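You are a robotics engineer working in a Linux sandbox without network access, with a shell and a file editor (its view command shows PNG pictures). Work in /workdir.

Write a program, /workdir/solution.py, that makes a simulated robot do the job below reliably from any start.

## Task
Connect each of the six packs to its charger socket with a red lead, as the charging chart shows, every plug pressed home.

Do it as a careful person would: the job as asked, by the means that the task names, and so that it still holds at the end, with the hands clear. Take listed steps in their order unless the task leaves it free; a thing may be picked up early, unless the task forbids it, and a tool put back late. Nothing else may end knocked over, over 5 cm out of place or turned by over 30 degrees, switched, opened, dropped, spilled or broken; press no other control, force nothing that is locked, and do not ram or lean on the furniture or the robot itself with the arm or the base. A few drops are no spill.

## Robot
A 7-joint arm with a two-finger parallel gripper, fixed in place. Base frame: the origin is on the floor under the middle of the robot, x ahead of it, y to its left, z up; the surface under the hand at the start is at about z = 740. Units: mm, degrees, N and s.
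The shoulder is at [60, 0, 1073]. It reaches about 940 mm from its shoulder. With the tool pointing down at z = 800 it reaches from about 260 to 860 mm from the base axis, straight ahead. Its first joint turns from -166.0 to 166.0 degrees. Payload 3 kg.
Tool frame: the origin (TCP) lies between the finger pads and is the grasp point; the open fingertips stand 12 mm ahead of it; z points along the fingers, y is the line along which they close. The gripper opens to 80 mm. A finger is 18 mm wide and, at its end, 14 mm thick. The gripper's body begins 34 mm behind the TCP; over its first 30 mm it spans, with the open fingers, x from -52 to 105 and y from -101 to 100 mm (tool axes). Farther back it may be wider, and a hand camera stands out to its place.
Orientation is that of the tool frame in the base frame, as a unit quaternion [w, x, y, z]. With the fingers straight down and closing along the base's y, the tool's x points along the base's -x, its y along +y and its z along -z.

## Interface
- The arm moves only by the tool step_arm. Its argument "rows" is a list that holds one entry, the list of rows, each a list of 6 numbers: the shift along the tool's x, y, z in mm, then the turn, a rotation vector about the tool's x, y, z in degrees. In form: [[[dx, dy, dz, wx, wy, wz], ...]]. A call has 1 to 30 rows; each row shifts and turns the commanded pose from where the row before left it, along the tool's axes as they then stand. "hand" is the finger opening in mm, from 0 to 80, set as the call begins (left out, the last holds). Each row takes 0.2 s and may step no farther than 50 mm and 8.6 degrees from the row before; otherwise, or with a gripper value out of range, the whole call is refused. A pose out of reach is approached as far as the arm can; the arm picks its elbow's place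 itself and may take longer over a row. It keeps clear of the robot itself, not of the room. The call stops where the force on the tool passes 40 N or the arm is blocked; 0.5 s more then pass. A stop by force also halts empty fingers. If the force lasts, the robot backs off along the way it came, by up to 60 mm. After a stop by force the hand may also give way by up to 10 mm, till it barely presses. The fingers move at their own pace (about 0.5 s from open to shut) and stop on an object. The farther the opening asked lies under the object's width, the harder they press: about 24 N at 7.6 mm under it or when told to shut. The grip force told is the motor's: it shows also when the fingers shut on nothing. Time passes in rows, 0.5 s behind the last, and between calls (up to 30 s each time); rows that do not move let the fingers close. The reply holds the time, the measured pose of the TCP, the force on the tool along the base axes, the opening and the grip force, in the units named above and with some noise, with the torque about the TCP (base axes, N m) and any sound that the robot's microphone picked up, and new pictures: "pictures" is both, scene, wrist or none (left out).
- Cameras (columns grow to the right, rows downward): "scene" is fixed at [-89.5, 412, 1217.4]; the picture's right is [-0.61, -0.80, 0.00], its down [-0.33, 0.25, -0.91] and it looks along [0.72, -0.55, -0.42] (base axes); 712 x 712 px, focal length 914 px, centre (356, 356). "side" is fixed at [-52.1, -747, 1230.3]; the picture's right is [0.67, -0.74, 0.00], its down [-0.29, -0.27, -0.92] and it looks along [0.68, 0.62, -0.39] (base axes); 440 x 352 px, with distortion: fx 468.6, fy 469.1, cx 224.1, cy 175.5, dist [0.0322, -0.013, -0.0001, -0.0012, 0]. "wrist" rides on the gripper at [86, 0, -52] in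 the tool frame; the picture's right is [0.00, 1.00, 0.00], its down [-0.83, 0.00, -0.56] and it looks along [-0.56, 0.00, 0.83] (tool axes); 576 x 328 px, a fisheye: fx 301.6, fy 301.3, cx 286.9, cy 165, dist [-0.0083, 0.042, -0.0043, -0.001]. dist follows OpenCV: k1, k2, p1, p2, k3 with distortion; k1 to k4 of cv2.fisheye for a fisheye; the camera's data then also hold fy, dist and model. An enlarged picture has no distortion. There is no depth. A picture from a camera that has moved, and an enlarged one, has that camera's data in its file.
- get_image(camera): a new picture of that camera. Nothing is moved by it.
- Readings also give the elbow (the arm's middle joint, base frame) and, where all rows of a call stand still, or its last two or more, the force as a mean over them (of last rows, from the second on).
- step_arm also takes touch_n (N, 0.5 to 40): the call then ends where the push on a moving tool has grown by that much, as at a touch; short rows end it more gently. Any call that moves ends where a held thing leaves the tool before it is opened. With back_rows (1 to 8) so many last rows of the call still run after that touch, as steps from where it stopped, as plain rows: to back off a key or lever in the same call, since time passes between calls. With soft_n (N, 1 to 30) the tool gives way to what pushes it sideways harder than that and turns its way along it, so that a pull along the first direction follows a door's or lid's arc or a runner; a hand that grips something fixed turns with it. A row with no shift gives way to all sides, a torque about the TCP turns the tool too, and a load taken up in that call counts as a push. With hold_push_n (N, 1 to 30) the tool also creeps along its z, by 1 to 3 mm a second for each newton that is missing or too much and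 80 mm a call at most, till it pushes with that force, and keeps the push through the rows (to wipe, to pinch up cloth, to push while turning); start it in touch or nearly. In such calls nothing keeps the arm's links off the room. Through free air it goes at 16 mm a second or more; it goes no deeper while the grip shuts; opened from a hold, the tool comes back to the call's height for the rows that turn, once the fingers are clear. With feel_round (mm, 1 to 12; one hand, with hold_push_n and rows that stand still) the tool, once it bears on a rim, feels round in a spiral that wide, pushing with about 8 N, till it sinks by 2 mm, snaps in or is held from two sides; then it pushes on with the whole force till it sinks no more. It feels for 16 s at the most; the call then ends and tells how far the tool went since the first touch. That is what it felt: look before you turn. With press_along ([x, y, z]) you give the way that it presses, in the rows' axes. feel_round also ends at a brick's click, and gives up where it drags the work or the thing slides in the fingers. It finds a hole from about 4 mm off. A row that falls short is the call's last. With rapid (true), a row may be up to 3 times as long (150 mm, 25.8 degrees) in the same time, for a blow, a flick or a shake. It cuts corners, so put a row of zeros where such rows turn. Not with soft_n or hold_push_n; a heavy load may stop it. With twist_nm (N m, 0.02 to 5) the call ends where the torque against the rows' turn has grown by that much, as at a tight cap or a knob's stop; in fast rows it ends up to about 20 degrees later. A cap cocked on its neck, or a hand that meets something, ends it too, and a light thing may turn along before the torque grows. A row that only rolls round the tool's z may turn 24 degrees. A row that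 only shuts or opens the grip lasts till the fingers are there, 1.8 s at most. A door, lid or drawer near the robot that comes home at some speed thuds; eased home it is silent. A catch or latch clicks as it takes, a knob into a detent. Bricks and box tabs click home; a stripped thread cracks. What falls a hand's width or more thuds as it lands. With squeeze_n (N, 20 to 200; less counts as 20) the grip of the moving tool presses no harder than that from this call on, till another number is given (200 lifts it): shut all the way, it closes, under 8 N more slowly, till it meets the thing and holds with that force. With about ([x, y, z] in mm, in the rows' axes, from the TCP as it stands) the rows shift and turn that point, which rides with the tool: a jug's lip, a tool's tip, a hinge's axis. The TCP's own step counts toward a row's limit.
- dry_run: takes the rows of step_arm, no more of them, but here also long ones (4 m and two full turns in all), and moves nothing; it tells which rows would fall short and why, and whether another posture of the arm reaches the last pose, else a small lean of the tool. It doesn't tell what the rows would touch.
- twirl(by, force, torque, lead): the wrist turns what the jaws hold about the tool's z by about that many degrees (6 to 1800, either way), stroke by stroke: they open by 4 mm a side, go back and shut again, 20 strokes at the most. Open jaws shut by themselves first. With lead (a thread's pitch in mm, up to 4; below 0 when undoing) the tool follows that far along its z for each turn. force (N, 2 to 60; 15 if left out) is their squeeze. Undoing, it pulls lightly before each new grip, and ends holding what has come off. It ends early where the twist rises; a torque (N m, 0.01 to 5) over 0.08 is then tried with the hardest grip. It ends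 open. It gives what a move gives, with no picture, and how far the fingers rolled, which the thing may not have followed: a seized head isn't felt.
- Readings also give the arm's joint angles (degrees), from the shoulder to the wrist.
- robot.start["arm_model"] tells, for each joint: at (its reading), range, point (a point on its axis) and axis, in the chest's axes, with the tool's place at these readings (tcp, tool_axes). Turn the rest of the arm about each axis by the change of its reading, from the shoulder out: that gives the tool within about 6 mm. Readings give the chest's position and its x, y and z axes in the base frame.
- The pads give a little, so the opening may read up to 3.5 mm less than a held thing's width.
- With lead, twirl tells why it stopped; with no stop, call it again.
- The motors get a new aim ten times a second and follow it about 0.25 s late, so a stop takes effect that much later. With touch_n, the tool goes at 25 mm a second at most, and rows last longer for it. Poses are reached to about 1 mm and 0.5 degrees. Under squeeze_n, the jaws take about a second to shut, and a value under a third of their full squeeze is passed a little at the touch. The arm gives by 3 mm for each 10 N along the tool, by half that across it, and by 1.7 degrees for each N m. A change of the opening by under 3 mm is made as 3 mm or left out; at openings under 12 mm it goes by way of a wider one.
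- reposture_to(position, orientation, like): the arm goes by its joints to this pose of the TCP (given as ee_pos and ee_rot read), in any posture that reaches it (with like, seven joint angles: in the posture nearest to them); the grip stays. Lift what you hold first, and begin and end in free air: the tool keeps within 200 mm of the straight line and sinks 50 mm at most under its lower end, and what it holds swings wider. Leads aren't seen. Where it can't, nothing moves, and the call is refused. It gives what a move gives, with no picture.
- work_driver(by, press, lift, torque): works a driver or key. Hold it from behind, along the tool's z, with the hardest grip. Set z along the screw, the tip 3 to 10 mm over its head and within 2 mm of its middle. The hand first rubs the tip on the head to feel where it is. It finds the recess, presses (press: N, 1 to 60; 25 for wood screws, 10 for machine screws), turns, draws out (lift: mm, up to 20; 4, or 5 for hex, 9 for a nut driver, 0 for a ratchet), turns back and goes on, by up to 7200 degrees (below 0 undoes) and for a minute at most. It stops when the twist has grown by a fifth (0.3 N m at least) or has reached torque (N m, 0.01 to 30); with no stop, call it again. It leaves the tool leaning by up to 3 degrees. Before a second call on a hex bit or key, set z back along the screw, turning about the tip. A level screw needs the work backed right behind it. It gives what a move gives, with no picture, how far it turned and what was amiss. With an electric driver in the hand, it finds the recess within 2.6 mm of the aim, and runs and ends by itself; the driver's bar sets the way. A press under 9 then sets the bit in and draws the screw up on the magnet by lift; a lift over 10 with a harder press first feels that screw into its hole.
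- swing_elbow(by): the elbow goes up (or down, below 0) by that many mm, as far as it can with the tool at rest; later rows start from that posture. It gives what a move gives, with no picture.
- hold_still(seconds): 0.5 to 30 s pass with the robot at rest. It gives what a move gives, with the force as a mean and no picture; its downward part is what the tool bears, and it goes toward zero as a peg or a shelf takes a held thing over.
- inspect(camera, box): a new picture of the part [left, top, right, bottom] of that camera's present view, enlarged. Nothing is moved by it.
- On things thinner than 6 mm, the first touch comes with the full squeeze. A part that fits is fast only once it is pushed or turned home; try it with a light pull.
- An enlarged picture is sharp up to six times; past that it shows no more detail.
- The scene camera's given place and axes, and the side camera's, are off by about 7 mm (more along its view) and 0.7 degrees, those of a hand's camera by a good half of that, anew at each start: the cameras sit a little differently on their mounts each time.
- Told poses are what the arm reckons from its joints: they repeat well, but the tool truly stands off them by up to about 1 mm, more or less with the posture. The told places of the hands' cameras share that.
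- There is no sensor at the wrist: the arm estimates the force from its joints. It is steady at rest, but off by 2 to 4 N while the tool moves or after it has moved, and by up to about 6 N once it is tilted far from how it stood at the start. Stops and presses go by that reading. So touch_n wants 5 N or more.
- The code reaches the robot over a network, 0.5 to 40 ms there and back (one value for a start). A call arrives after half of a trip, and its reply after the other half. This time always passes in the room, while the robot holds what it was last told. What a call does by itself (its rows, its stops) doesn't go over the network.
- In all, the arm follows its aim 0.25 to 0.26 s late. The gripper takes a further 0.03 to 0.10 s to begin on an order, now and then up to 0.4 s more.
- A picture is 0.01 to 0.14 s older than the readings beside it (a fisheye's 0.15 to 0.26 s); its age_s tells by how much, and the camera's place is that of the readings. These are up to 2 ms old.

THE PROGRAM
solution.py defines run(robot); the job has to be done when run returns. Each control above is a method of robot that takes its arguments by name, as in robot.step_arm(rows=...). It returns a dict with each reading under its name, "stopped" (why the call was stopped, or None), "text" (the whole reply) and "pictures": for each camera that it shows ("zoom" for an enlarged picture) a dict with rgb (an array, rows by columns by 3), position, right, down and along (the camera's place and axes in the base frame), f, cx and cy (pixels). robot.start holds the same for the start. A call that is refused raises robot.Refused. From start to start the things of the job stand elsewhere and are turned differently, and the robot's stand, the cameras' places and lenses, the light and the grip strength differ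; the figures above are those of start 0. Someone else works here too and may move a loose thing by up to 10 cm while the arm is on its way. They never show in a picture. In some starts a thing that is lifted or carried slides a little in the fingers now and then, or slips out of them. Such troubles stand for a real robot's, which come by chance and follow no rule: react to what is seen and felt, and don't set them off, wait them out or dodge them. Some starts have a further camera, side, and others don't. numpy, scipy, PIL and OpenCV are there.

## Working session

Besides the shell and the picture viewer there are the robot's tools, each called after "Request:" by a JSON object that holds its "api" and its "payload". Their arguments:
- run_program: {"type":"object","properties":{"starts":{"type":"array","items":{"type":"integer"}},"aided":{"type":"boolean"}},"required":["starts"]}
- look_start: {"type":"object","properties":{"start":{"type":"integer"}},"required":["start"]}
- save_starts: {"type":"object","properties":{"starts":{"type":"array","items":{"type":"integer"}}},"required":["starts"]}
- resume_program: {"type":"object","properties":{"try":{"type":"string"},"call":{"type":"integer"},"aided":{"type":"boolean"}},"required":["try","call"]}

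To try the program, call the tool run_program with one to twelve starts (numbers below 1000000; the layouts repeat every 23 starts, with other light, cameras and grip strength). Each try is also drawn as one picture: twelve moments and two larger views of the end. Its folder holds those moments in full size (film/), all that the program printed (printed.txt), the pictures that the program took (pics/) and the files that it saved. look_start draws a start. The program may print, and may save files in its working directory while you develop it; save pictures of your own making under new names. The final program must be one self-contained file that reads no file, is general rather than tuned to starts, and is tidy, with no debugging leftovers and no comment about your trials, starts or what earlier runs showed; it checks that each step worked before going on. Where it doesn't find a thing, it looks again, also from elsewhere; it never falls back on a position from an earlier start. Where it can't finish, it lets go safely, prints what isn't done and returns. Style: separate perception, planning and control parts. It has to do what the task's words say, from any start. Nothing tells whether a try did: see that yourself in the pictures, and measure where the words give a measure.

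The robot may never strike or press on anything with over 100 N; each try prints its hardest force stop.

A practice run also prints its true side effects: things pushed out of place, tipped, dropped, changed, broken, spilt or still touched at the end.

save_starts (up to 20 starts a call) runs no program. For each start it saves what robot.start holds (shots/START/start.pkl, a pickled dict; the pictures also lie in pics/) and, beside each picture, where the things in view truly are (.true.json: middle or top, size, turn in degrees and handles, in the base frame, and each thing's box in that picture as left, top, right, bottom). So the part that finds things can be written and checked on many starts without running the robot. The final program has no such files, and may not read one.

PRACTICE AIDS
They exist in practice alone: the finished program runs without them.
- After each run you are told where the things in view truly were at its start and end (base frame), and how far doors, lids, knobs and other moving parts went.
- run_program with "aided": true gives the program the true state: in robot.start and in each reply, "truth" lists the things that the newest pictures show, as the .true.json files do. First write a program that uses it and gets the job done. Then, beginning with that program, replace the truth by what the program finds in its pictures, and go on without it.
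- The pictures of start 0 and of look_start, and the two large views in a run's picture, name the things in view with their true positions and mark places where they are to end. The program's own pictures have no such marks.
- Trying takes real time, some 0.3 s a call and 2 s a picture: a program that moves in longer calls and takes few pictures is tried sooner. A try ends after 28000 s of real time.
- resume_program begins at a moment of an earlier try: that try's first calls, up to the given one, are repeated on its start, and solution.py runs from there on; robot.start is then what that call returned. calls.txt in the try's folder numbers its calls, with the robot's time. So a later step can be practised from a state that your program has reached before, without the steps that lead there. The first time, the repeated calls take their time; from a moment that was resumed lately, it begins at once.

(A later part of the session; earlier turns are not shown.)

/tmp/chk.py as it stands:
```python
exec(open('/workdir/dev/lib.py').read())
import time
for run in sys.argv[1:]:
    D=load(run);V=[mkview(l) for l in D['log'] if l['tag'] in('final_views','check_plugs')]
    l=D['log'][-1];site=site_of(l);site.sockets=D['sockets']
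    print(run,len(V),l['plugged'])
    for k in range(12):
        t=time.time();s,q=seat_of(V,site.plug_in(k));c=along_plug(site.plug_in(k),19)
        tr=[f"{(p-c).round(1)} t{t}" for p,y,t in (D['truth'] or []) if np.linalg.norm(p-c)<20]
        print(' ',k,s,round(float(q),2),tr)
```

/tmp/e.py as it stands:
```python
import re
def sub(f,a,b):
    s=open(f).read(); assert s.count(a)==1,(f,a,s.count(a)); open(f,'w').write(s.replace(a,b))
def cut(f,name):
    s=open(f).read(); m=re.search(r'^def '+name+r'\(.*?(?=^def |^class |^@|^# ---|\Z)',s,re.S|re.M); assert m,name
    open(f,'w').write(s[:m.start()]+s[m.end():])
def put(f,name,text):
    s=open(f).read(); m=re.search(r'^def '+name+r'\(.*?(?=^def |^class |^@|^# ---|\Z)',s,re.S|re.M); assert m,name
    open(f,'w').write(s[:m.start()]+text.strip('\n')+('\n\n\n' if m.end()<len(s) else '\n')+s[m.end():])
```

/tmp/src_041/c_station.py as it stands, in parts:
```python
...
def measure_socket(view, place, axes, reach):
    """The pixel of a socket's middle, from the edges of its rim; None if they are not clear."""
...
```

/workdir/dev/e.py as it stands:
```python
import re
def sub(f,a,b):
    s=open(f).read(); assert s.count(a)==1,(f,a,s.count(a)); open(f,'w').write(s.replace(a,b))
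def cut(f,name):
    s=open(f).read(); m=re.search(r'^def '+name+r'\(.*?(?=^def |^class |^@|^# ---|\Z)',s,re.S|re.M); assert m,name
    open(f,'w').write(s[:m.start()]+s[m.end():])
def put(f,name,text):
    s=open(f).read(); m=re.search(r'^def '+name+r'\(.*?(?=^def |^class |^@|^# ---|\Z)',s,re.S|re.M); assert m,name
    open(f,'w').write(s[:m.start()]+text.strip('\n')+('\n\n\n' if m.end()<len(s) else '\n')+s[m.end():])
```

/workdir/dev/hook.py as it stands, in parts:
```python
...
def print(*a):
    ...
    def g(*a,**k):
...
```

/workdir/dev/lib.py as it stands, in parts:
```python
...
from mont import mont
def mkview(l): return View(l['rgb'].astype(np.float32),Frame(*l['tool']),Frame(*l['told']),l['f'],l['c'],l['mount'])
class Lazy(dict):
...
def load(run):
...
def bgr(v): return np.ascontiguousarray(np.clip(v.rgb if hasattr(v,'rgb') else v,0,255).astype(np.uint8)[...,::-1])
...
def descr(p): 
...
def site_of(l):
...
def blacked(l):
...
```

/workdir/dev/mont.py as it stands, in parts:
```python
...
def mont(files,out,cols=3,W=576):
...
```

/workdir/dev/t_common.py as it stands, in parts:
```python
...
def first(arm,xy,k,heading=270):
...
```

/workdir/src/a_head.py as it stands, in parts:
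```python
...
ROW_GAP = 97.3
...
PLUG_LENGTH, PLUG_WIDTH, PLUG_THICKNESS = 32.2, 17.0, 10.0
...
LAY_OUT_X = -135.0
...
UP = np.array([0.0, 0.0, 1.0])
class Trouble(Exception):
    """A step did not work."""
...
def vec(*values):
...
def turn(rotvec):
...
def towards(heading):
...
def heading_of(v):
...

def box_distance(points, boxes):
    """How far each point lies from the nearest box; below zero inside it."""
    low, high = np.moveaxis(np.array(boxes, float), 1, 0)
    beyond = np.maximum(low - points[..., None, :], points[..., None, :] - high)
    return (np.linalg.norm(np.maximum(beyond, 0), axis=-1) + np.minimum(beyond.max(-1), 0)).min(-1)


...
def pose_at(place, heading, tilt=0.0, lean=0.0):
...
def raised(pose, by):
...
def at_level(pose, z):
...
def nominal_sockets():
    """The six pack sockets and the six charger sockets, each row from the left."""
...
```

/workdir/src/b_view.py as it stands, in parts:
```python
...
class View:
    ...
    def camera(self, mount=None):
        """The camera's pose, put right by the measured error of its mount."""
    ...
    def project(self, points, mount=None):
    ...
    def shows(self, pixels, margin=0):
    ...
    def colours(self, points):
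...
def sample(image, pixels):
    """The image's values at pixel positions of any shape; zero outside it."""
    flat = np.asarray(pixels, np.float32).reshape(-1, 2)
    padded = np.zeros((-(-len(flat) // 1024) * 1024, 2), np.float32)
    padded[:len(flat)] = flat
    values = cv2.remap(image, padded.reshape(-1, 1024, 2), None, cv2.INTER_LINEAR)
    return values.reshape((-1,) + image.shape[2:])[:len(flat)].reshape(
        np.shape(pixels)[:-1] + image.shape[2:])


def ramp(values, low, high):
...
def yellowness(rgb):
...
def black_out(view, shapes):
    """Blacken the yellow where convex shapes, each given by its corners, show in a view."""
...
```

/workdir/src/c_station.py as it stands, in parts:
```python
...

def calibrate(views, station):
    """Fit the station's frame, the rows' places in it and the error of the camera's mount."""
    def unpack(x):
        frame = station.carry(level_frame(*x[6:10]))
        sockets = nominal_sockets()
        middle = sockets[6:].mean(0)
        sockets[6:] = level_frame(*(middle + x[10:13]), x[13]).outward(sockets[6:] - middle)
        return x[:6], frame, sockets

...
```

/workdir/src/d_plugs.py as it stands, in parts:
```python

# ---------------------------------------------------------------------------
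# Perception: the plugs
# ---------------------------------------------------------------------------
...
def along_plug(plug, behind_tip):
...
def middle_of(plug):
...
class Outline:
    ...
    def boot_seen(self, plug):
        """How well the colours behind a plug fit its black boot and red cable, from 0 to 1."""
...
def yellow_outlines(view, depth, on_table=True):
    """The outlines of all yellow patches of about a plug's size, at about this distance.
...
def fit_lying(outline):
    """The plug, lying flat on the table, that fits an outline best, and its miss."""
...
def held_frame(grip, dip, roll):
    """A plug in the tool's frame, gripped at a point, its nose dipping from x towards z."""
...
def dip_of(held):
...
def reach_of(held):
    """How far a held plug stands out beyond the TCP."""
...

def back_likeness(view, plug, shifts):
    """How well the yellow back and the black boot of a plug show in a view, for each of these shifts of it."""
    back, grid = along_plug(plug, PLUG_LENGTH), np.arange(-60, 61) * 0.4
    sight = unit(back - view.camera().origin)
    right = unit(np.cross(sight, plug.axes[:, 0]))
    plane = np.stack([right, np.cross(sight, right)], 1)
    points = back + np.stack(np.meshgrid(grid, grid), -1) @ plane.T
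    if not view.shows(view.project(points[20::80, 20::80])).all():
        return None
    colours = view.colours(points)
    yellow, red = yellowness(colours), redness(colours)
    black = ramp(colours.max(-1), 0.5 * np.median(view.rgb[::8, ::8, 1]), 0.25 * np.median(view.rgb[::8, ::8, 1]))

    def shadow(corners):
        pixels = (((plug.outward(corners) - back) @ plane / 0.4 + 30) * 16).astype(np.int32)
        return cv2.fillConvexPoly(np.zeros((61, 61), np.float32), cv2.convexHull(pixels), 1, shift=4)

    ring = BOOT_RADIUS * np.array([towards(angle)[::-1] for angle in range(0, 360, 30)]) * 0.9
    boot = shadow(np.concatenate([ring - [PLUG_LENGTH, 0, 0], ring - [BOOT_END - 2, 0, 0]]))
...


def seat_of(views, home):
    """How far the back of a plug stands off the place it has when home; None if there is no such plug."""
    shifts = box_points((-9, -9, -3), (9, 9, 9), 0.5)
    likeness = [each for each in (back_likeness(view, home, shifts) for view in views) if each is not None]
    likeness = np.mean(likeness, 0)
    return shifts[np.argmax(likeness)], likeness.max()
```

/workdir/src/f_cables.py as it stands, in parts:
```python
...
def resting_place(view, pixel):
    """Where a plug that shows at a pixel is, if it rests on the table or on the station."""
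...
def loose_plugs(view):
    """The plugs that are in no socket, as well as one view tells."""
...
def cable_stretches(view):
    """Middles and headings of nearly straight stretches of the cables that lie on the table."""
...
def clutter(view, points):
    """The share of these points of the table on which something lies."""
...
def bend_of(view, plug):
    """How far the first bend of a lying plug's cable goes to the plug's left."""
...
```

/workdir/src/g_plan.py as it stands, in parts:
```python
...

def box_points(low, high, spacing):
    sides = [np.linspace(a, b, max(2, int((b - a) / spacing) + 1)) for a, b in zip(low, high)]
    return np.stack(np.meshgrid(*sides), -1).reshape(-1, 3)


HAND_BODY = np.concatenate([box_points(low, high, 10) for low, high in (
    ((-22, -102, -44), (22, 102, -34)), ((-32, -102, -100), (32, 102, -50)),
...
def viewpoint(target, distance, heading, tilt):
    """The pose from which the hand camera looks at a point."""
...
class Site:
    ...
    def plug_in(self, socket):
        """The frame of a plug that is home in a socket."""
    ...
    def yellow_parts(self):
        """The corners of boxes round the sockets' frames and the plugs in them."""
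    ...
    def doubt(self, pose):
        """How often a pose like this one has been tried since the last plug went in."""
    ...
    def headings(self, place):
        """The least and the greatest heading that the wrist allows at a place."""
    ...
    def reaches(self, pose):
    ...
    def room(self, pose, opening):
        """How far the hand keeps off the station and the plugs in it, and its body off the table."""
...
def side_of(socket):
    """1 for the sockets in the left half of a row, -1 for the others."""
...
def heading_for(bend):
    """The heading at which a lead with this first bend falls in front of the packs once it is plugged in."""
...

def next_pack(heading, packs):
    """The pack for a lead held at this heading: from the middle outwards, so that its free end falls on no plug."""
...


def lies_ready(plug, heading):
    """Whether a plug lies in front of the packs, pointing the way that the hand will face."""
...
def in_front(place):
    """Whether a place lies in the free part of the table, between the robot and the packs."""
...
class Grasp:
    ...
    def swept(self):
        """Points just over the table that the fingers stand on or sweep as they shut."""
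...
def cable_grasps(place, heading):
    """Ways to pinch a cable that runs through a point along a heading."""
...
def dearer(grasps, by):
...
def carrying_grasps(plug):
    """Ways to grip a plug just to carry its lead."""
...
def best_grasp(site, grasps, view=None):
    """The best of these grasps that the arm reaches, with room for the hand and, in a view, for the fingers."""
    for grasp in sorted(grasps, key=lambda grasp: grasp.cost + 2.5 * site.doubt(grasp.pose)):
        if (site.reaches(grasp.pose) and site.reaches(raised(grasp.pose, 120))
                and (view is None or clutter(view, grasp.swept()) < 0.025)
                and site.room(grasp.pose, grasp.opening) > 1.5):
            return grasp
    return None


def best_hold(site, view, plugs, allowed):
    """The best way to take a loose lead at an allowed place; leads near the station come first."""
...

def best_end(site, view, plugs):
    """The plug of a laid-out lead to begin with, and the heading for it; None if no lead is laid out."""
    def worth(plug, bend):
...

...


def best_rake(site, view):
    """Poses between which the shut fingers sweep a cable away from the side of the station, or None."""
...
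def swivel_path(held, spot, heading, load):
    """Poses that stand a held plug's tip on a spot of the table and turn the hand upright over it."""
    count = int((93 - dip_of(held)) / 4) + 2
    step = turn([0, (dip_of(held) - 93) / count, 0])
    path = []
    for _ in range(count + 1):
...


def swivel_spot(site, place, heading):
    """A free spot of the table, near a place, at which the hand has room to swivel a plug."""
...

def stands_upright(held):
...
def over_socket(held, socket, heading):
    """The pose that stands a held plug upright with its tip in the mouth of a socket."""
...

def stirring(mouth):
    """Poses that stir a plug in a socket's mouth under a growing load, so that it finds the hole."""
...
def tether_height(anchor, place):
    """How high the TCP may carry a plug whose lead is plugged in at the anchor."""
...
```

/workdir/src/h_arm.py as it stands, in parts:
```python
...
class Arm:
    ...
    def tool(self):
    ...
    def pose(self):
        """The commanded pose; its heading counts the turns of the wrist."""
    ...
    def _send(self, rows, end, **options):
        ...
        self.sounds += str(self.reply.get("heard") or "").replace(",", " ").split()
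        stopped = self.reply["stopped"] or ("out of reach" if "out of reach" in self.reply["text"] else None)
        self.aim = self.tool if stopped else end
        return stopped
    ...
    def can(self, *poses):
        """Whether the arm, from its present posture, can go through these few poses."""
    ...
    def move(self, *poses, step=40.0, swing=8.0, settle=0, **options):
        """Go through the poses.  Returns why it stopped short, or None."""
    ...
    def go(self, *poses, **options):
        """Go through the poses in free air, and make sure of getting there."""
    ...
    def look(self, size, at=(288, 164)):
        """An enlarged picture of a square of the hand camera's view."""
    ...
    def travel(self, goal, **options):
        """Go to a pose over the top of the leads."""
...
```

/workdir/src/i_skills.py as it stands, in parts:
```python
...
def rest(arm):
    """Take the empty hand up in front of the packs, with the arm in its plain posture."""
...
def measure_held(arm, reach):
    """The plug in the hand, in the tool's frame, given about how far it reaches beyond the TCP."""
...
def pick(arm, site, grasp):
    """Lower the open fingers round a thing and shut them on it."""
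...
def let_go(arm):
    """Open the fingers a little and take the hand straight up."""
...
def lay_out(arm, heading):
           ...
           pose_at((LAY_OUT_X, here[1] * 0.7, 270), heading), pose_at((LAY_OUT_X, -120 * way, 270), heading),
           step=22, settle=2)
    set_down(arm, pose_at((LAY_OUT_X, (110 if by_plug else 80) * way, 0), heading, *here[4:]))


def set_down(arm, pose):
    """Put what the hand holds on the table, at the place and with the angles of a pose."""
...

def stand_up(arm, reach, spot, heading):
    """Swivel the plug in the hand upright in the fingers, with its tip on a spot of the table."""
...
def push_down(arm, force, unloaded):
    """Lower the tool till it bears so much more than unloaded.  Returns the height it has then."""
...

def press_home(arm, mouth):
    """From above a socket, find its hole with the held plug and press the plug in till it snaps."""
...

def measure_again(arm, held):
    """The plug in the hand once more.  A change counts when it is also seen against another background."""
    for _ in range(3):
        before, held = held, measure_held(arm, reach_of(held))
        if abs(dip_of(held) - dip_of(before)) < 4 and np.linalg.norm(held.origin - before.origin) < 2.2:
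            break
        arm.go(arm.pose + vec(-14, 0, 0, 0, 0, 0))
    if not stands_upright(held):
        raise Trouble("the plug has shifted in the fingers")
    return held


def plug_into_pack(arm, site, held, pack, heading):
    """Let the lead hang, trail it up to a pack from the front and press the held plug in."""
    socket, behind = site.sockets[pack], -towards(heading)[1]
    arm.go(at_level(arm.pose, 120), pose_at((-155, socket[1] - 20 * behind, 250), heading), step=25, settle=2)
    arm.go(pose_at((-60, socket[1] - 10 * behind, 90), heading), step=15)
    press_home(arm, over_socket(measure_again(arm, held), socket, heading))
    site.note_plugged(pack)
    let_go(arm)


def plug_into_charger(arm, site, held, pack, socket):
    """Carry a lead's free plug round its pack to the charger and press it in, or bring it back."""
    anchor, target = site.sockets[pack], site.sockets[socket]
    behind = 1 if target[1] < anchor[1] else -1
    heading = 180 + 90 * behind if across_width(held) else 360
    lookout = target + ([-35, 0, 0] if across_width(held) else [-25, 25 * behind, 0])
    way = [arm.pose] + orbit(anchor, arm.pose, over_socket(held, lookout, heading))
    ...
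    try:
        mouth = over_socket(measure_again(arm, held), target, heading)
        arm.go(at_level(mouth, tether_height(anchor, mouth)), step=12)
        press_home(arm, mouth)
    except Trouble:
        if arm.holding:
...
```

View /workdir/v/a.png

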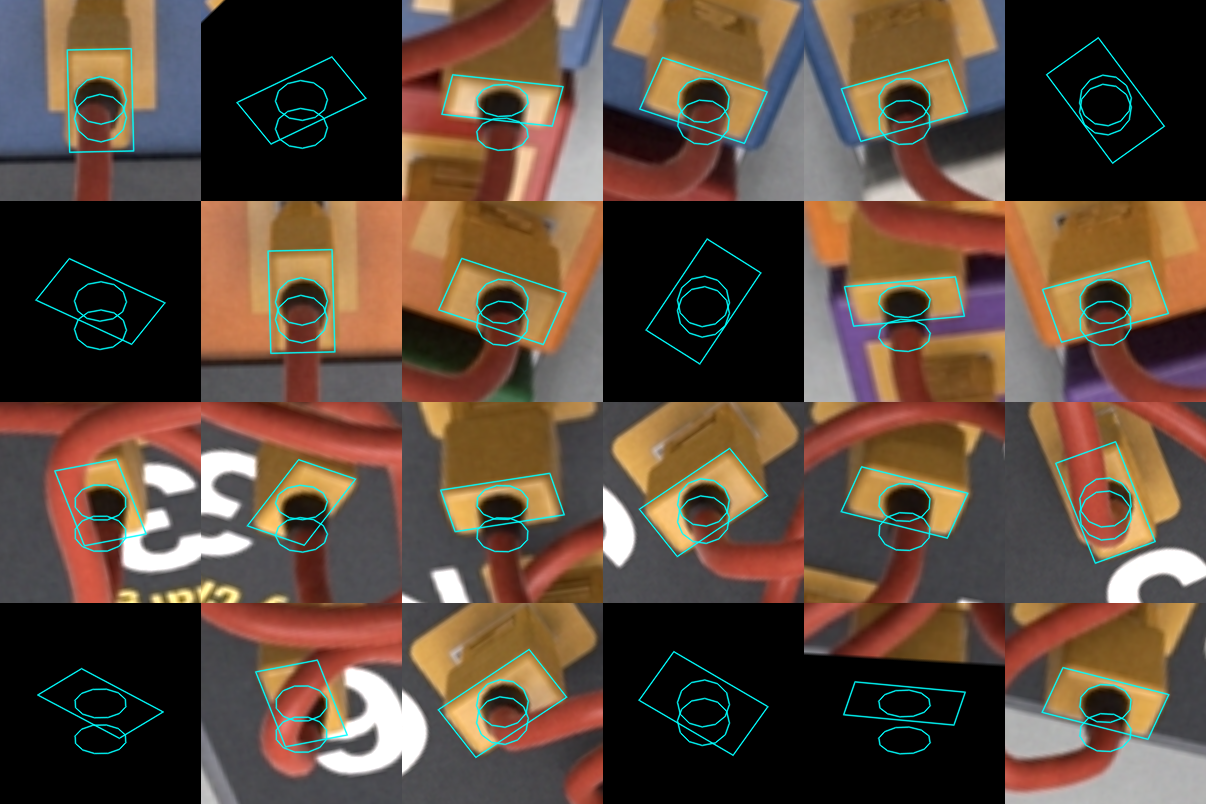

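```bash
cd /workdir; python3 - <<'EOF'
exec(open('dev/e.py').read())
f='src/d_plugs.py'
cut(f,'back_likeness')
put(f,'seat_of','''
def seat_of(views, home):
    """How far the back of a plug stands off the place that it has when home; None if no plug shows there.

    What is looked for is the edge between the yellow back and the black boot, on the side of each camera."""
    back, shifts = along_plug(home, PLUG_LENGTH), box_points((-8, -8, -2), (8, 8, 9), 0.5)
    edges = []
    for view in views:
        if view.shows(view.project(back), 30):
            facing = heading_of(view.camera().origin - back)
            ring = np.array([towards(facing + angle) for angle in range(-90, 91, 30)])
            outer, inner = (view.colours(back + shifts[:, None] + radius * ring) for radius in (4.4, 2.6))
            edges.append((yellowness(outer) * ramp(inner[..., 0] / (outer[..., 0] + 1), 0.9, 0.1)).mean(1))
    edge = np.sort(edges, 0)[-3:].mean(0)
    return shifts[np.argmax(edge)], edge.max()
''')
EOF
time python3 /tmp/chk.py 045_start9 045_start3 045_start14 041_start14 | awk '{printf "%s%s", $0, (NR%2==0?"\n":"\t")}'
```

```text
045_start9 6 [0, 1, 2, 3, 4, 5, 6, 7, 8, 9, 10, 11]	  0 [0.5 0.  0.5] 0.61 ['[0.5 0.7 0.1] t0']
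  1 [ 0.5 -0.5  0. ] 0.78 ['[0.4 0.7 0.1] t1']	  2 [ 0.5 -0.5  0.5] 0.8 ['[0.4 0.7 0.1] t1']
  3 [0. 1. 1.] 0.8 ['[0.3 0.7 0.1] t2']	  4 [0.  0.5 0.5] 0.82 ['[0.2 0.7 0.1] t1']
  5 [0.  0.5 0.5] 0.76 []	  6 [1. 3. 1.] 0.55 ['[1.2 2.6 0.1] t6']
  7 [ 0.  -1.5  1.5] 0.55 ['[ 1.1 -0.4  0.1] t4']	  8 [0.  1.5 1. ] 0.8 ['[0.1 1.6 0.1] t3']
  9 [0. 0. 1.] 0.84 []	  10 [0.  1.  1.5] 0.53 ['[1.  0.6 0.1] t1']
  11 [0.5 0.5 0.5] 0.82 ['[0.9 0.6 0.1] t1']	045_start3 6 [0, 1, 2, 3, 4, 5, 6, 7, 8, 9, 10, 11]
  0 [0.5 0.  0.5] 0.77 []	  1 [ 0.  -0.5  0. ] 0.84 ['[ 0.1 -1.  -0.9] t1']
  2 [0.5 0.  1. ] 0.82 ['[ 0.  -1.  -0.9] t1']	  3 [0.  0.5 1. ] 0.84 ['[-0.  -1.  -0.9] t1']
  4 [0.  0.5 0.5] 0.84 ['[-0.  -1.  -0.9] t1']	  5 [0.5 0.5 0.5] 0.79 ['[-0.1 -1.  -0.9] t1']
  6 [ 0.5 -0.5  0.5] 0.82 ['[ 0.8 -1.  -0.9] t1']	  7 [ 0.  -1.5  0.5] 0.83 ['[-0.2 -2.  -0.9] t3']
  8 [0.5 1.  1. ] 0.85 []	  9 [0. 0. 1.] 0.87 ['[ 0.7 -1.  -0.9] t0']
  10 [0.5 1.5 1. ] 0.61 ['[-0.3 -0.  -0.9] t2']	  11 [0.5 0.  0.5] 0.59 ['[-0.4 -1.  -0.9] t1']
045_start14 6 [0, 1, 2, 3, 4, 5, 6, 7, 8, 9, 10, 11]	  0 [ 0.5 -0.5  0. ] 0.77 ['[0.2 0.9 0.3] t2']
  1 [ 0.  -0.5  0. ] 0.83 ['[0.3 0.9 0.3] t1']	  2 [ 0.  -0.5  1.5] 0.83 ['[0.4 0.9 0.3] t1']
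  3 [1.  1.  0.5] 0.84 ['[1.6 0.9 0.3] t2']	  4 [0.  0.5 0. ] 0.84 []
  5 [0.5 0.  0. ] 0.79 ['[0.8 0.9 0.3] t0']	  6 [1. 0. 0.] 0.79 ['[0.9 1.2 0.3] t1']
  7 [-0.5  0.   0. ] 0.85 ['[0.  1.2 0.3] t2']	  8 [0. 0. 1.] 0.81 ['[0.2 1.2 0.3] t1']
  9 [1.  0.  0.5] 0.86 ['[1.3 1.2 0.3] t2']	  10 [ 0.  -1.   1.5] 0.71 ['[0.4 0.2 0.3] t2']
  11 [ 1.  -1.   0.5] 0.81 []	041_start14 6 [0, 1, 2, 3, 4, 6, 7, 8, 10, 11]
  0 [0.5 0.  0.5] 0.77 ['[0.3 0.9 0.3] t1']	  1 [ 0.  -0.5  0.5] 0.83 ['[0.4 0.9 0.3] t1']
  2 [ 0.  -0.5  1. ] 0.84 ['[0.5 0.9 0.3] t1']	  3 [0.5 0.5 1. ] 0.86 ['[0.6 0.9 0.3] t1']
  4 [0.5 0.5 0.5] 0.84 []	  5 [ 5.5  4.5 -1.5] 0.13 []
  6 [ 1.5 -0.5  1. ] 0.81 ['[1.  1.2 0.4] t3']	  7 [ 0.5 -1.   1. ] 0.6 ['[1.1 0.2 0.4] t3']
  8 [0.5 0.  0.5] 0.88 ['[0.2 1.2 0.4] t0']	  9 [-8. -3.  2.] 0.26 []
  10 [ 0.  -0.5  0.5] 0.84 ['[0.4 1.2 0.4] t1']	  11 [3.5 0.5 2. ] 0.63 []
real	0m4.377s
user	0m4.609s
sys	0m0.420s
```

```bash
cd /workdir; cat > /tmp/chk3.py <<'EOF'
exec(open('/workdir/dev/lib.py').read())
def seat(views, home,radii,top):
    back, shifts = along_plug(home, PLUG_LENGTH), box_points((-5, -5, -2), (5, 5, 5), 0.33)
    edges = []
    for view in views:
        if view.shows(view.project(back), 30):
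            facing = heading_of(view.camera().origin - back)
            ring = np.array([towards(facing + angle) for angle in range(-90, 91, 30)])
            outer, inner = (view.colours(back + shifts[:, None] + radius * ring) for radius in radii)
            edges.append((yellowness(outer) * ramp(inner[..., 0] / (outer[..., 0] + 1), 0.9, 0.1)).mean(1))
    edge = np.sort(edges, 0)[-top:].mean(0)
    return shifts[np.argmax(edge)], edge.max()
S=[]
for run in ('045_start9','045_start3','045_start14','041_start14'):
    D=load(run);V=[mkview(l) for l in D['log'] if l['tag'] in('final_views','check_plugs')]
    l=D['log'][-1];site=site_of(l);site.sockets=D['sockets'];S.append((V,site))
for radii in ((4.4,2.6),(4.4,3.1),(4.0,2.9),(4.7,3.3)):
  for top in (3,9):
    R=[seat(V,site.plug_in(k),radii,top) for V,site in S[:3] for k in range(12)]
    z=np.array([r[0][2] for r in R]);q=np.array([r[1] for r in R]);V,site=S[3]
    print(radii,top,f"z {z.mean():.2f} sd {z.std():.2f} max {z.max():.1f} qmin {q.min():.2f}",[(seat(V,site.plug_in(k),radii,top)) for k in (5,9,11)])
EOF
python3 /tmp/chk3.py | sed 's/np.float32//g;s/array//g'; grep -n -A3 "CHARGER 6" runs/041_start14/dbg.txt | cut -c1-200|head; grep -B3 "CHARGER 6" runs/041_start14/dbg.txt | cut -c1-200|head
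```

```text
(4.4, 2.6) 3 z 0.54 sd 0.50 max 1.7 qmin 0.53 [(([ 5.  ,  4.67, -1.  ]), (0.10899413)), (([-4., -5., -2.]), (0.24985476)), (([3.67, 0.33, 1.67]), (0.64449507))]
(4.4, 2.6) 9 z 0.64 sd 0.49 max 1.7 qmin 0.40 [(([ 5.  ,  4.67, -1.  ]), (0.10899413)), (([-4., -5., -2.]), (0.12510861)), (([3.67, 0.33, 1.67]), (0.64449507))]
(4.4, 3.1) 3 z 1.24 sd 0.29 max 1.7 qmin 0.47 [(([-4.  ,  4.67, -1.  ]), (0.07628601)), (([-4., -5., -2.]), (0.22088666)), (([3.67, 0.33, 2.33]), (0.59599566))]
(4.4, 3.1) 9 z 1.31 sd 0.25 max 1.7 qmin 0.35 [(([-4.  ,  4.67, -1.  ]), (0.07628601)), (([-4., -5., -2.]), (0.11044333)), (([3.67, 0.33, 2.33]), (0.59599566))]
(4.0, 2.9) 3 z 0.88 sd 0.25 max 1.3 qmin 0.46 [(([3.67, 3.  , 3.  ]), (0.05735333)), (([-4.  , -4.67, -2.  ]), (0.18134455)), (([3.67, 0.  , 1.67]), (0.5974431))]
(4.0, 2.9) 9 z 0.90 sd 0.23 max 1.3 qmin 0.35 [(([3.67, 3.  , 3.  ]), (0.05735333)), (([-4.  , -4.67, -2.  ]), (0.09067228)), (([3.67, 0.  , 1.67]), (0.5974431))]
(4.7, 3.3) 3 z 1.66 sd 0.23 max 2.0 qmin 0.45 [(([ 4.33,  4.67, -0.33]), (0.08173591)), (([-3.67, -5.  , -2.  ]), (0.24289961)), (([3.33, 0.  , 2.67]), (0.5646817))]
(4.7, 3.3) 9 z 1.64 sd 0.20 max 2.0 qmin 0.34 [(([ 4.33,  4.67, -0.33]), (0.08173591)), (([-3.67, -5.  , -2.  ]), (0.121449806)), (([3.33, 0.  , 2.67]), (0.5646817))]
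84:736s CHARGER 6  p2:0.3/1 p3:0.3/1 p4:0.3/1 p5:0.3/0 c1:0.4/2 c2:0.4/2 c5:0.4/1 ['snap']
85-751s pick [-20.3 310.5  14.  194.5  12.    0. ] w 16.1 dz0.5 28.5
86-778s plug [-135.  -119.     5.6] h-92 p-1 r1 err[-0.7 -0.7  0.6] tilt90
87-786s pick [-134.7 -109.3   15.2  268.3   46.     0. ] w 16.1 dz0.1 28.9
714s  held [-7.4 -0.3 32.2] 90 W
   peck 0 0 touch -1.6 sunk 6.5 [ 0.1 -1.4 -8.1] ['snap']
731s  pressed [ 0.1 -1.4 -8.2] [ 0. -0. -0.] ['snap']
736s CHARGER 6  p2:0.3/1 p3:0.3/1 p4:0.3/1 p5:0.3/0 c1:0.4/2 c2:0.4/2 c5:0.4/1 ['snap']
```

```bash
cd /workdir; cat > /tmp/f1.py <<'EOF'
exec(open('/workdir/dev/lib.py').read())
D=load('045_start14');ims=[]
for l in D['log']:
    if l['tag']=='fetch_lead' and 1146<l['t']<1236:
        v=blacked(l);site=site_of(l)
        ol=yellow_outlines(v, v.camera().origin[2]);s=''
        for o in ol:
            pl=resting_place(v,o.patch.mean(0))
            if abs(pl[1])<400 and pl[0]<300:
                p,m=fit_lying(o);s+=f" {pl.round()} m{m:.2f} b{o.boot_seen(p):.2f}"
        P=loose_plugs(v);g=best_hold(site,v,P,lambda p:True)
        print(round(l['t']),v.camera().origin.round(),s,'|',[descr(p) for p in P],g and g.pose,len(cable_stretches(v)),best_rake(site,v) is not None)
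        if ol and len(ims)<3 and v.camera().origin[1]<0: ims.append(bgr(v))
mont(ims,'/workdir/v/a.png',3,500)
EOF
python3 /tmp/f1.py | cut -c1-260
```

```text
1160 [ -41. -263.  361.]  [  -5. -173.    5.] m0.27 b1.00 [ -4. -86.  37.] m2.77 b0.07 [ 47. -77.  37.] m1.91 b0.32 [  58. -396.    5.] m1.60 b0.04 [ 205. -116.    5.] m0.94 b0.00 | ['[  -3.57 -172.41    5.  ] h-163.6 pitch-0.0 roll0.0'] None 5 False
1165 [ 24. 256. 371.]  [150.  54.  55.] m1.34 b0.02 | [] None 0 False
1170 [-138. -323.  371.]  [  -5. -173.    5.] m0.25 b0.95 [ -4. -95.  37.] m2.11 b0.33 [  65. -400.    5.] m1.70 b0.03 [  85. -398.    5.] m1.43 b0.00 | ['[  -3.22 -172.11    5.  ] h-163.9 pitch-0.0 roll0.0'] None 3 False
1175 [-136.  317.  371.]  | [] None 0 False
1180 [  17. -203.  340.]  [  -7. -173.    5.] m0.24 b1.00 [ -8. -84.  37.] m2.45 b0.50 [ 49. -72.  37.] m1.85 b0.17 [  56. -398.    5.] m1.64 b0.02 [ 200. -117.    5.] m0.63 b0.32 | ['[  -4.07 -172.65    5.  ] h-164.6 pitch-0.0 roll0.0'] None 7 False
1185 [ 79. 197. 361.]  [151.  24.  55.] m1.35 b0.00 [150.  53.  55.] m1.35 b0.01 [151. 108.  55.] m1.44 b0.00 | [] None 0 False
1190 [-149. -403.  308.]  [  -2. -179.    5.] m0.26 b0.83 [  60. -396.    5.] m1.30 b0.50 | ['[  -3.79 -172.51    5.  ] h-163.6 pitch-0.0 roll0.0'] None 6 False
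1196 [ 34. 396. 372.]  | [] None 0 False
1209 [ -42. -263.  361.]  [  -6. -173.    5.] m0.27 b1.00 [ -4. -86.  37.] m2.70 b0.07 [ 47. -77.  37.] m1.86 b0.33 [  61. -394.    5.] m1.49 b0.02 [ 205. -116.    5.] m0.72 b0.33 | ['[  -3.81 -172.62    5.  ] h-164.3 pitch-0.0 roll0.0'] None 5 False
1214 [ 23. 257. 373.]  [150.  54.  55.] m1.33 b0.50 | [] None 0 False
1219 [-138. -323.  371.]  [  -5. -172.    5.] m0.25 b0.95 [ -2. -94.  37.] m2.10 b0.17 [  62. -394.    5.] m1.50 b0.00 | ['[  -3.42 -172.08    5.  ] h-163.4 pitch-0.0 roll0.0'] None 3 False
1224 [-138.  317.  372.]  | [] None 0 False
1229 [  17. -203.  339.]  [  -6. -173.    5.] m0.25 b1.00 [ -7. -85.  37.] m2.39 b0.39 [ 48. -74.  37.] m1.85 b0.07 [  56. -399.    5.] m1.64 b0.00 [ 201. -118.    5.] m0.65 b0.31 | ['[  -3.82 -172.78    5.  ] h-164.5 pitch-0.0 roll0.0'] [  -6.14 -176.08   17.
```

View /workdir/v/a.png

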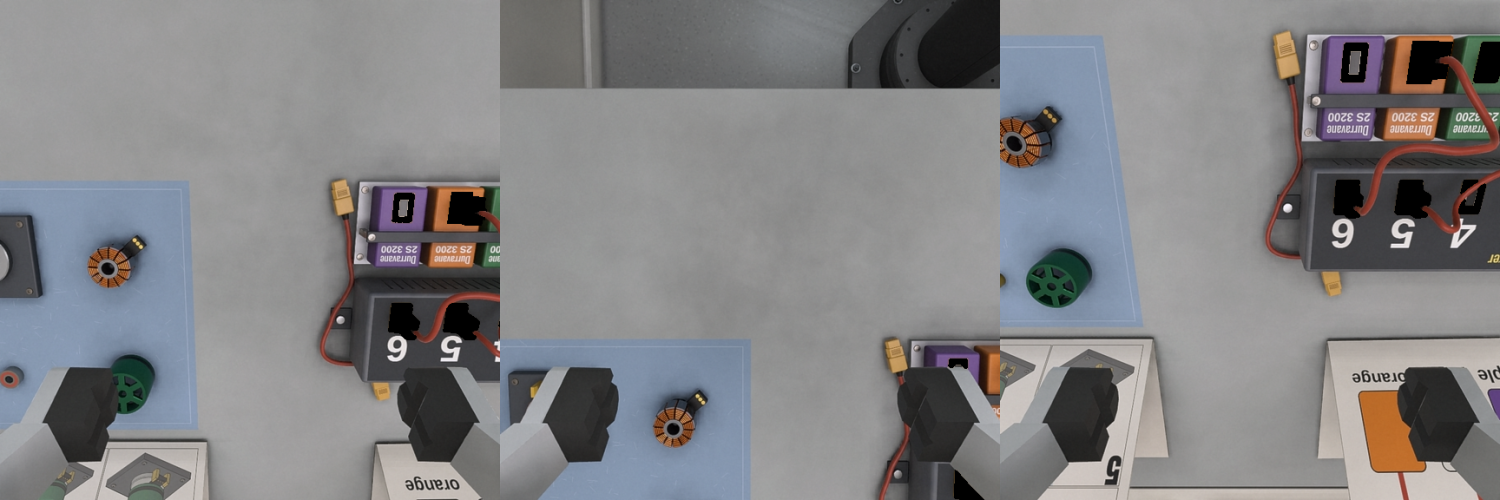

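```bash
cd /workdir; cat > /tmp/f2.py <<'EOF'
exec(open('/workdir/dev/lib.py').read())
D=load('045_start14')
for l in D['log']:
    if l['tag']=='fetch_lead' and round(l['t']) in (1160,1229):
        v=blacked(l);site=site_of(l)
        P=loose_plugs(v)
        G=carrying_grasps(P[0])+[g for s in cable_stretches(v) for g in dearer(cable_grasps(*s),4)]
        R=[(site.room(g.pose,g.opening),clutter(v,g.swept()),site.reaches(g.pose),g) for g in G]
        for r in sorted(R,key=lambda r:-r[0])[:7]: print(f"{r[0]:.1f} {r[1]:.3f}",r[2],r[3].pose.round(),round(r[3].opening,1),round(r[3].cost,1))
        print([(s[0].round(),round(s[1])) for s in cable_stretches(v)])
EOF
python3 /tmp/f2.py | sed 's/array//g' | cut -c1-330
```

```text
4.0 0.000 False [ 171. -167.   15.  101.   20.    0.] 25.4 5.7
1.2 0.000 True [  -6. -176.   17.  196.    0.  -12.] 22.3 2.1
0.6 0.000 True [  -6. -176.   18.  190.    0.  -12.] 24.0 2.3
0.4 0.000 True [  -6. -176.   18.  202.    0.  -12.] 24.4 2.3
0.1 0.000 True [  -6. -176.   18.  184.    0.  -12.] 26.2 2.6
-0.1 0.000 True [  -5. -176.   18.  208.    0.  -12.] 26.6 2.6
-0.2 0.009 False [ 148. -182.   15.  141.   20.    0.] 25.4 5.7
[(([  79., -158.,    2.]), 174), (([  90., -160.,    2.]), 157), (([ 148., -182.,    2.]), 171), (([ 157., -181.,    2.]), -156), (([ 171., -167.,    2.]), 71)]
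3.2 0.000 False [ 168. -172.   15.   82.   20.    0.] 21.2 5.2
3.1 0.014 False [ 168. -172.   15.   97.   20.    0.] 25.4 5.7
1.6 0.000 True [  -6. -176.   17.  196.    0.  -12.] 22.3 2.1
1.0 0.000 True [  -6. -176.   18.  190.    0.  -12.] 24.0 2.3
0.7 0.000 True [  -6. -176.   18.  202.    0.  -12.] 24.4 2.3
0.5 0.000 True [  -7. -176.   18.  184.    0.  -12.] 26.2 2.6
0.2 0.000 True [  -6. -176.   18.  208.    0.  -12.] 26.6 2.6
[(([ 69., -16.,   2.]), 90), (([  78., -158.,    2.]), 176), (([  90., -161.,    2.]), 157), (([ 144., -183.,    2.]), 168), (([ 152., -184.,    2.]), -174), (([ 161., -181.,    2.]), -142), (([ 168., -172.,    2.]), 67)]
```

```bash
cd /workdir; cp -r src /tmp/src_048; python3 - <<'EOF'
exec(open('dev/e.py').read())
# perception
sub('src/b_view.py',"padded = np.zeros((-(-len(flat) // 1024) * 1024, 2), np.float32)","padded = np.zeros(((len(flat) // 1024 + 1) * 1024, 2), np.float32)")
put('src/d_plugs.py','seat_of','''
def seat_of(views, home):
    """How far the back of a plug stands off the place that it has when home; None if no plug shows there.

    What is looked for is the edge between the yellow back and the black boot, on the side of each camera."""
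    back, shifts = along_plug(home, PLUG_LENGTH), box_points((-8, -8, -2), (8, 8, 9), 0.5)
    edges = [np.zeros(len(shifts))]
    for view in views:
        if view.shows(view.project(back), 30):
            facing = heading_of(view.camera().origin - back)
            ring = np.array([towards(facing + angle) for angle in range(-90, 91, 30)])
            outer, inner = (view.colours(back + 0.9 * UP + shifts[:, None] + radius * ring) for radius in (4.0, 2.9))
            edges.append((yellowness(outer) * ramp(inner[..., 0] / (outer[..., 0] + 1), 0.9, 0.1)).mean(1))
    edge = np.sort(edges, 0)[-3:].mean(0)
    return shifts[np.argmax(edge)] if edge.max() > 0.28 else None


def is_home(seat):
    return seat is not None and seat[2] < 1.8 and np.hypot(*seat[:2]) < 4.6
''')
sub('src/c_station.py','''def calibrate(views, station):''','''def seen_empty(views, place):
    """Whether the bare rim of a socket shows in at least two of these views."""
    return sum(measure_socket(view, place, np.eye(3), 1.5) is not None for view in views) >= 2


def calibrate(views, station):''')
# planning
f='src/g_plan.py'
sub(f,'''def box_points(low, high, spacing):
    sides = [np.linspace(a, b, max(2, int((b - a) / spacing) + 1)) for a, b in zip(low, high)]
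    return np.stack(np.meshgrid(*sides), -1).reshape(-1, 3)


''','')
sub('src/a_head.py','''def box_distance(''','''def box_points(low, high, spacing):
    sides = [np.linspace(a, b, max(2, int((b - a) / spacing) + 1)) for a, b in zip(low, high)]
    return np.stack(np.meshgrid(*sides), -1).reshape(-1, 3)


def box_distance(''')
put(f,'next_pack','''
def next_pack(chart, packs):
    """Which of these packs to begin with.

    A plug in the charger is in the hand's way at the pack in front of it, so that pack should be done first."""
    return min(packs, key=lambda pack: (chart[pack] - 6 in packs, abs(pack - 2.4)))


def falls_outside(pack, heading):
    """Whether the free end of a lead, plugged in at this heading, falls beside the station, among the loose leads."""
    return abs(nominal_sockets()[pack, 1] - 118 * towards(heading)[1]) > 170
''')
sub(f,'''    for grasp in sorted(grasps, key=lambda grasp: grasp.cost + 2.5 * site.doubt(grasp.pose)):
        if (site.reaches(grasp.pose) and site.reaches(raised(grasp.pose, 120))
                and (view is None or clutter(view, grasp.swept()) < 0.025)
                and site.room(grasp.pose, grasp.opening) > 1.5):
            return grasp
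    return None
''','''    tight = None
    for grasp in sorted(grasps, key=lambda grasp: grasp.cost + 2.5 * site.doubt(grasp.pose)):
        if (site.reaches(grasp.pose) and site.reaches(raised(grasp.pose, 120))
                and (view is None or clutter(view, grasp.swept()) < 0.025)):
            room = site.room(grasp.pose, grasp.opening)
            if room > 1.5:
                return grasp
            if room > 0.3 and tight is None and site.doubt(grasp.pose) < 1:
                tight = grasp
    return tight


def seated_grasp(site, socket, seat):
    """The way to grip a plug that stands in a socket, so far off its place."""
    place = along_plug(site.plug_in(socket), 29) + seat
    return Grasp(pose_at(place, 180 + 90 * side_of(socket)), PLUG_WIDTH + 12, PLUG_WIDTH)
''')
put(f,'best_end','''
def best_end(site, view, plugs, pack):
    """The plug of a laid-out lead that is to go into a pack, and the heading for it; None if no lead is laid out."""
    def worth(plug, bend):
        off_line = np.hypot(plug.origin[0] - LAY_OUT_X, max(abs(plug.origin[1]) - 130, 0))
        tries = sum(np.linalg.norm(pose[:3] - middle_of(plug)) < 25 for pose in site.tried)
        ready = abs(bend) > 10 and lies_ready(plug, heading_for(bend))
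        return (min(abs(bend), 22 + abs(bend) / 20) + 14 * ready - 20 * falls_outside(pack, heading_for(bend))
                - off_line / 6 - 6 * tries)

    ends = [(plug, bend_of(view, plug)) for plug in plugs if in_front(plug.origin) and plug.origin[0] < -70]
    return max(((plug, heading_for(bend), worth(plug, bend)) for plug, bend in ends),
               key=lambda end: end[2], default=(None, None))[:2]
''')
sub(f,'''    count = int((93 - dip_of(held)) / 4) + 2
    step = turn([0, (dip_of(held) - 93) / count, 0])
''','''    missing = (93 if dip_of(held) < 93 else 88) - dip_of(held)
    count = int(abs(missing) / 4) + 2
    step = turn([0, -missing / count, 0])
''')
put(f,'swivel_spot','''
def free_spot(site, place, heading):
    """A spot of the table in front of the packs, near a place, at which the hand has room to swivel a plug."""
    spot = vec(np.clip(place[0], -160, -110), np.clip(place[1], -150, 150), 0)
    if any(site.room(pose_at((*spot[:2], 40), heading, tilt), PLUG_WIDTH) < 12 for tilt in (-30, 0)):
        spot[0] = min(spot[0], LAY_OUT_X)
    return spot


def swivel_poses(site, place, heading):
    """Where on the table, and at which heading, a plug that is near a place may be swivelled; the best first."""
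    outward = 180 + 15 * np.sign(180 - heading)
    ways = (heading, (heading + 180) / 2, 180, outward)
    return [pose_at(free_spot(site, near, way), way) for way in ways for near in (place, vec(-110, place[1]))]
''')
put(f,'stirring','''
def stirring(mouth, wiggle):
    """Poses that stir a plug in a socket's mouth under a growing load, so that it finds the hole."""
    return [mouth + vec(-0.7 - 2.6 * np.sin(angle), 1.6 * np.cos(angle), -3.5 - angle / 4.2, wiggle * np.sin(angle / 1.5), 0, 0)
            for angle in np.linspace(0, 6 * np.pi, 25)] + [mouth + vec(-1, 0, -8, 0, 0, 0)]
''')
# arm
f='src/h_arm.py'
sub(f,'''        stopped = self.reply["stopped"] or ("out of reach" if "out of reach" in self.reply["text"] else None)
''','''        short = "out of reach" in self.reply["text"] or np.linalg.norm(self.tool.origin - end.origin) > 18
        stopped = self.reply["stopped"] or ("it fell short" if short else None)
''')
# skills
f='src/i_skills.py'
put(f,'look_at','''
def view_of(arm, site, target, distance, size, heading=180.0, tilt=30.0):
    """A view of a place, from as near to the wanted pose as the arm reaches."""
    heading = np.clip(heading, *np.add(site.headings(target), (12, -12)))
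    poses = (viewpoint(target, distance * nearer, heading + swerve, tilt - less)
             for nearer in (1, 0.9, 0.75) for swerve in (0, -25, 25, -50, 50) for less in (0, 10, 20, 30, 40, -10))
    pose = next((pose for pose in poses if site.reaches(pose)), None)
    if pose is None:
        raise Trouble("a place that has to be looked at is out of reach")
    arm.travel(pose, settle=3, hand=80)
    return arm.look(size)


def look_at(arm, site, *where):
    """A view in which only the loose plugs are yellow."""
    view = view_of(arm, site, *where)
    black_out(view, site.yellow_parts())
    return view
''')
sub(f,'''# ---------------------------------------------------------------------------
# Control: handling''','''def check_plugs(arm, site):
    """Look at all plugs from several sides.  Returns the seats of those that are not home, by socket."""
    rest(arm)
    views = [view_of(arm, site, vec(ROW_GAP / 2, y, 60), 250, 280, heading, tilt)
             for y, heading, tilt in ((75, 95, 5), (-75, 95, 5), (-75, 180, 0), (75, 180, 0), (75, 270, 5), (-75, 270, 5))]
    seats = {socket: seat_of(views, site.plug_in(socket)) for socket in site.plugged}
    site.plugged -= {socket for socket in seats if seats[socket] is None and seen_empty(views, site.sockets[socket])}
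    return {socket: seats[socket] for socket in site.plugged if not is_home(seats[socket])}


# ---------------------------------------------------------------------------
# Control: handling''')
sub(f,'''           step=22, settle=2)
    set_down(''','''           step=22, settle=2)
    if not arm.holding:
        raise Trouble("a lead has slipped out of the fingers")
    set_down(''')
put(f,'stand_up','''
def swivel_pose(arm, site, place, heading):
    """A spot of the table and a heading, near to these, at which the arm can swivel a plug."""
    for pose in swivel_poses(site, place, heading):
        if arm.can(*(pose + vec(0, 0, z, 0, tilt, 0) for z, tilt in ((60, 15), (30, -33), (30, 0), (60, 15)))):
            return pose
    raise Trouble("the arm has no room to swivel a plug")


def stand_up(arm, site, reach, place, heading):
    """Swivel the plug in the hand upright in the fingers, with its tip on the table near a place."""
    arm.go(at_level(arm.pose, max(arm.pose[2], 50)), step=15)
    spot = swivel_pose(arm, site, place, heading)
    lookout = spot + vec(0, 0, 60, 0, 15, 0)
    arm.go(lookout, step=15, swing=5)
    held, load = measure_held(arm, reach), 12.0
    for attempt in range(7):
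        if (85 < dip_of(held) < 96 and attempt > 0) or held.origin[2] < 20:
            break
        path = swivel_path(held, spot[:3], spot[3], load)
        arm.go(raised(path[0], 14), step=15)
        arm.move(*path, step=3, swing=5, settle=1)
        reach = arm.tool.origin[2]
        arm.go(raised(path[-1], 15), lookout, step=15)
        before, held = held, measure_held(arm, reach)
        if (90 - dip_of(held)) / (90 - dip_of(before)) > 0.5:
            load = min(load + 3.5, 26)
    if not stands_upright(held):
        raise Trouble("the plug would not stand upright in the fingers")
    return held
''')
put(f,'press_home','''
def press_in(arm, aim, wiggle):
    """From above a socket, feel for its hole with the held plug and press it in.  Whether it has snapped home."""
    arm.go(raised(aim, 20), step=12)
    arm.go(raised(aim, 3), step=5, settle=1)
    unloaded, heard = arm.force[2], len(arm.sounds)
    arm.move(raised(aim, -3), step=2)
    arm.move(*stirring(aim, wiggle))
    if push_down(arm, 17, unloaded) < aim[2] - 1.2:
        for force in (21, 26):
            push_down(arm, force, unloaded)
            if "snap" in arm.sounds[heard:] and arm.tool.origin[2] < aim[2] - 5:
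                arm.move(at_level(arm.pose, arm.tool.origin[2] - 1), step=4)
                return True
    arm.move(raised(aim, 10), step=4)
    return False
''')
put(f,'measure_again','''
def measure_again(arm, held):
    """The plug in the hand once more.  A change counts when it is also seen against another background."""
    seen = [held]
    for _ in range(4):
        held = measure_held(arm, reach_of(seen[0]))
        if stands_upright(held) and any(
                abs(dip_of(held) - dip_of(before)) < 4 and np.linalg.norm(held.origin - before.origin) < 2.2 for before in seen):
            return held
        seen.append(held)
        arm.go(arm.pose + vec(-11, 0, 0, 0, 0, 0))
    raise Trouble("the plug has shifted in the fingers")


def press_home(arm, held, socket):
    """From where the hand is, a little way off a socket, press the held plug home in it."""
    lookout = arm.pose
    for offsets in (((0, 0), (0, 2.2), (0, -2.2)), ((0, 0), (1.8, 0), (-1.8, 0), (0, 4), (0, -4))):
        held = measure_again(arm, held)
        mouth = over_socket(held, socket, lookout[3])
        over = at_level(mouth, max(min(lookout[2], mouth[2] + 60), mouth[2] + 20))
        arm.go(over, step=12)
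        for number, (dx, dy) in enumerate(offsets):
            if press_in(arm, mouth + vec(dx, dy, 0, 0, 0, 0), 3 * (number > 0)):
                return
        arm.go(over, lookout, step=12)
    raise Trouble("a plug would not go into its socket")
''')
sub(f,"    press_home(arm, over_socket(measure_again(arm, held), socket, heading))\n","    press_home(arm, held, socket)\n")
sub(f,'''        mouth = over_socket(measure_again(arm, held), target, heading)
        arm.go(at_level(mouth, tether_height(anchor, mouth)), step=12)
        press_home(arm, mouth)
''','''        press_home(arm, held, target)
''')
put(f,'unplug','''
def reseat(arm, site, socket, seat):
    """Grip a plug that stands out or askew in its socket, set it upright and press it home."""
    grasp = seated_grasp(site, socket, seat)
    pick(arm, site, grasp)
    unloaded = arm.force[2]
    arm.move(grasp.pose - vec(*seat[:2], 0, 0, 0, 0), step=2)
    push_down(arm, 24, unloaded)
    arm.move(at_level(arm.pose, arm.tool.origin[2] - 1), step=4)
    let_go(arm)


def unplug(arm, site, socket):
    """Pull a plug out of its socket and lift its lead clear of the others."""
    grasp = seated_grasp(site, socket, np.zeros(3))
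    pick(arm, site, grasp)
    site.plugged.discard(socket)
    arm.go(raised(grasp.pose, 20), step=4)
    arm.go(at_level(grasp.pose, 270), step=15)
''')
EOF
grep -n "tether_height" src/*.py; python3 - <<'EOF'
exec(open('/workdir/dev/lib.py').read())
S=nominal_sockets()
for p,c in enumerate([8,6,10,7,11,9]):
    for h in (90,270):
        held=held_frame(vec(-6,0,7),90,0)
        print(p,h,tether_height(S[p],over_socket(held,S[c]+[-35,0,0],h)).round(),tether_height(S[p],over_socket(held,S[c],h)).round(),over_socket(held,S[c],h)[2],end=' | ')
    print()
EOF
```

```text
src/g_plan.py:289:def tether_height(anchor, place):
src/g_plan.py:305:        path.append(vec(*place[:2], tether_height(anchor, place), *angles))
src/i_skills.py:276:            arm.go(at_level(arm.pose, tether_height(anchor, arm.pose)), *way[::-1], step=12, swing=6)
src/j_job.py:94:        arm.go(at_level(arm.pose, tether_height(anchor, arm.pose)), *orbit(anchor, arm.pose, pose_at(spot, heading)),
0 90 150.0 121.0 82.5 | 0 270 139.0 102.0 82.5 | Traceback (most recent call last):
  File "<stdin>", line 6, in <module>
AttributeError: 'int' object has no attribute 'round'
```

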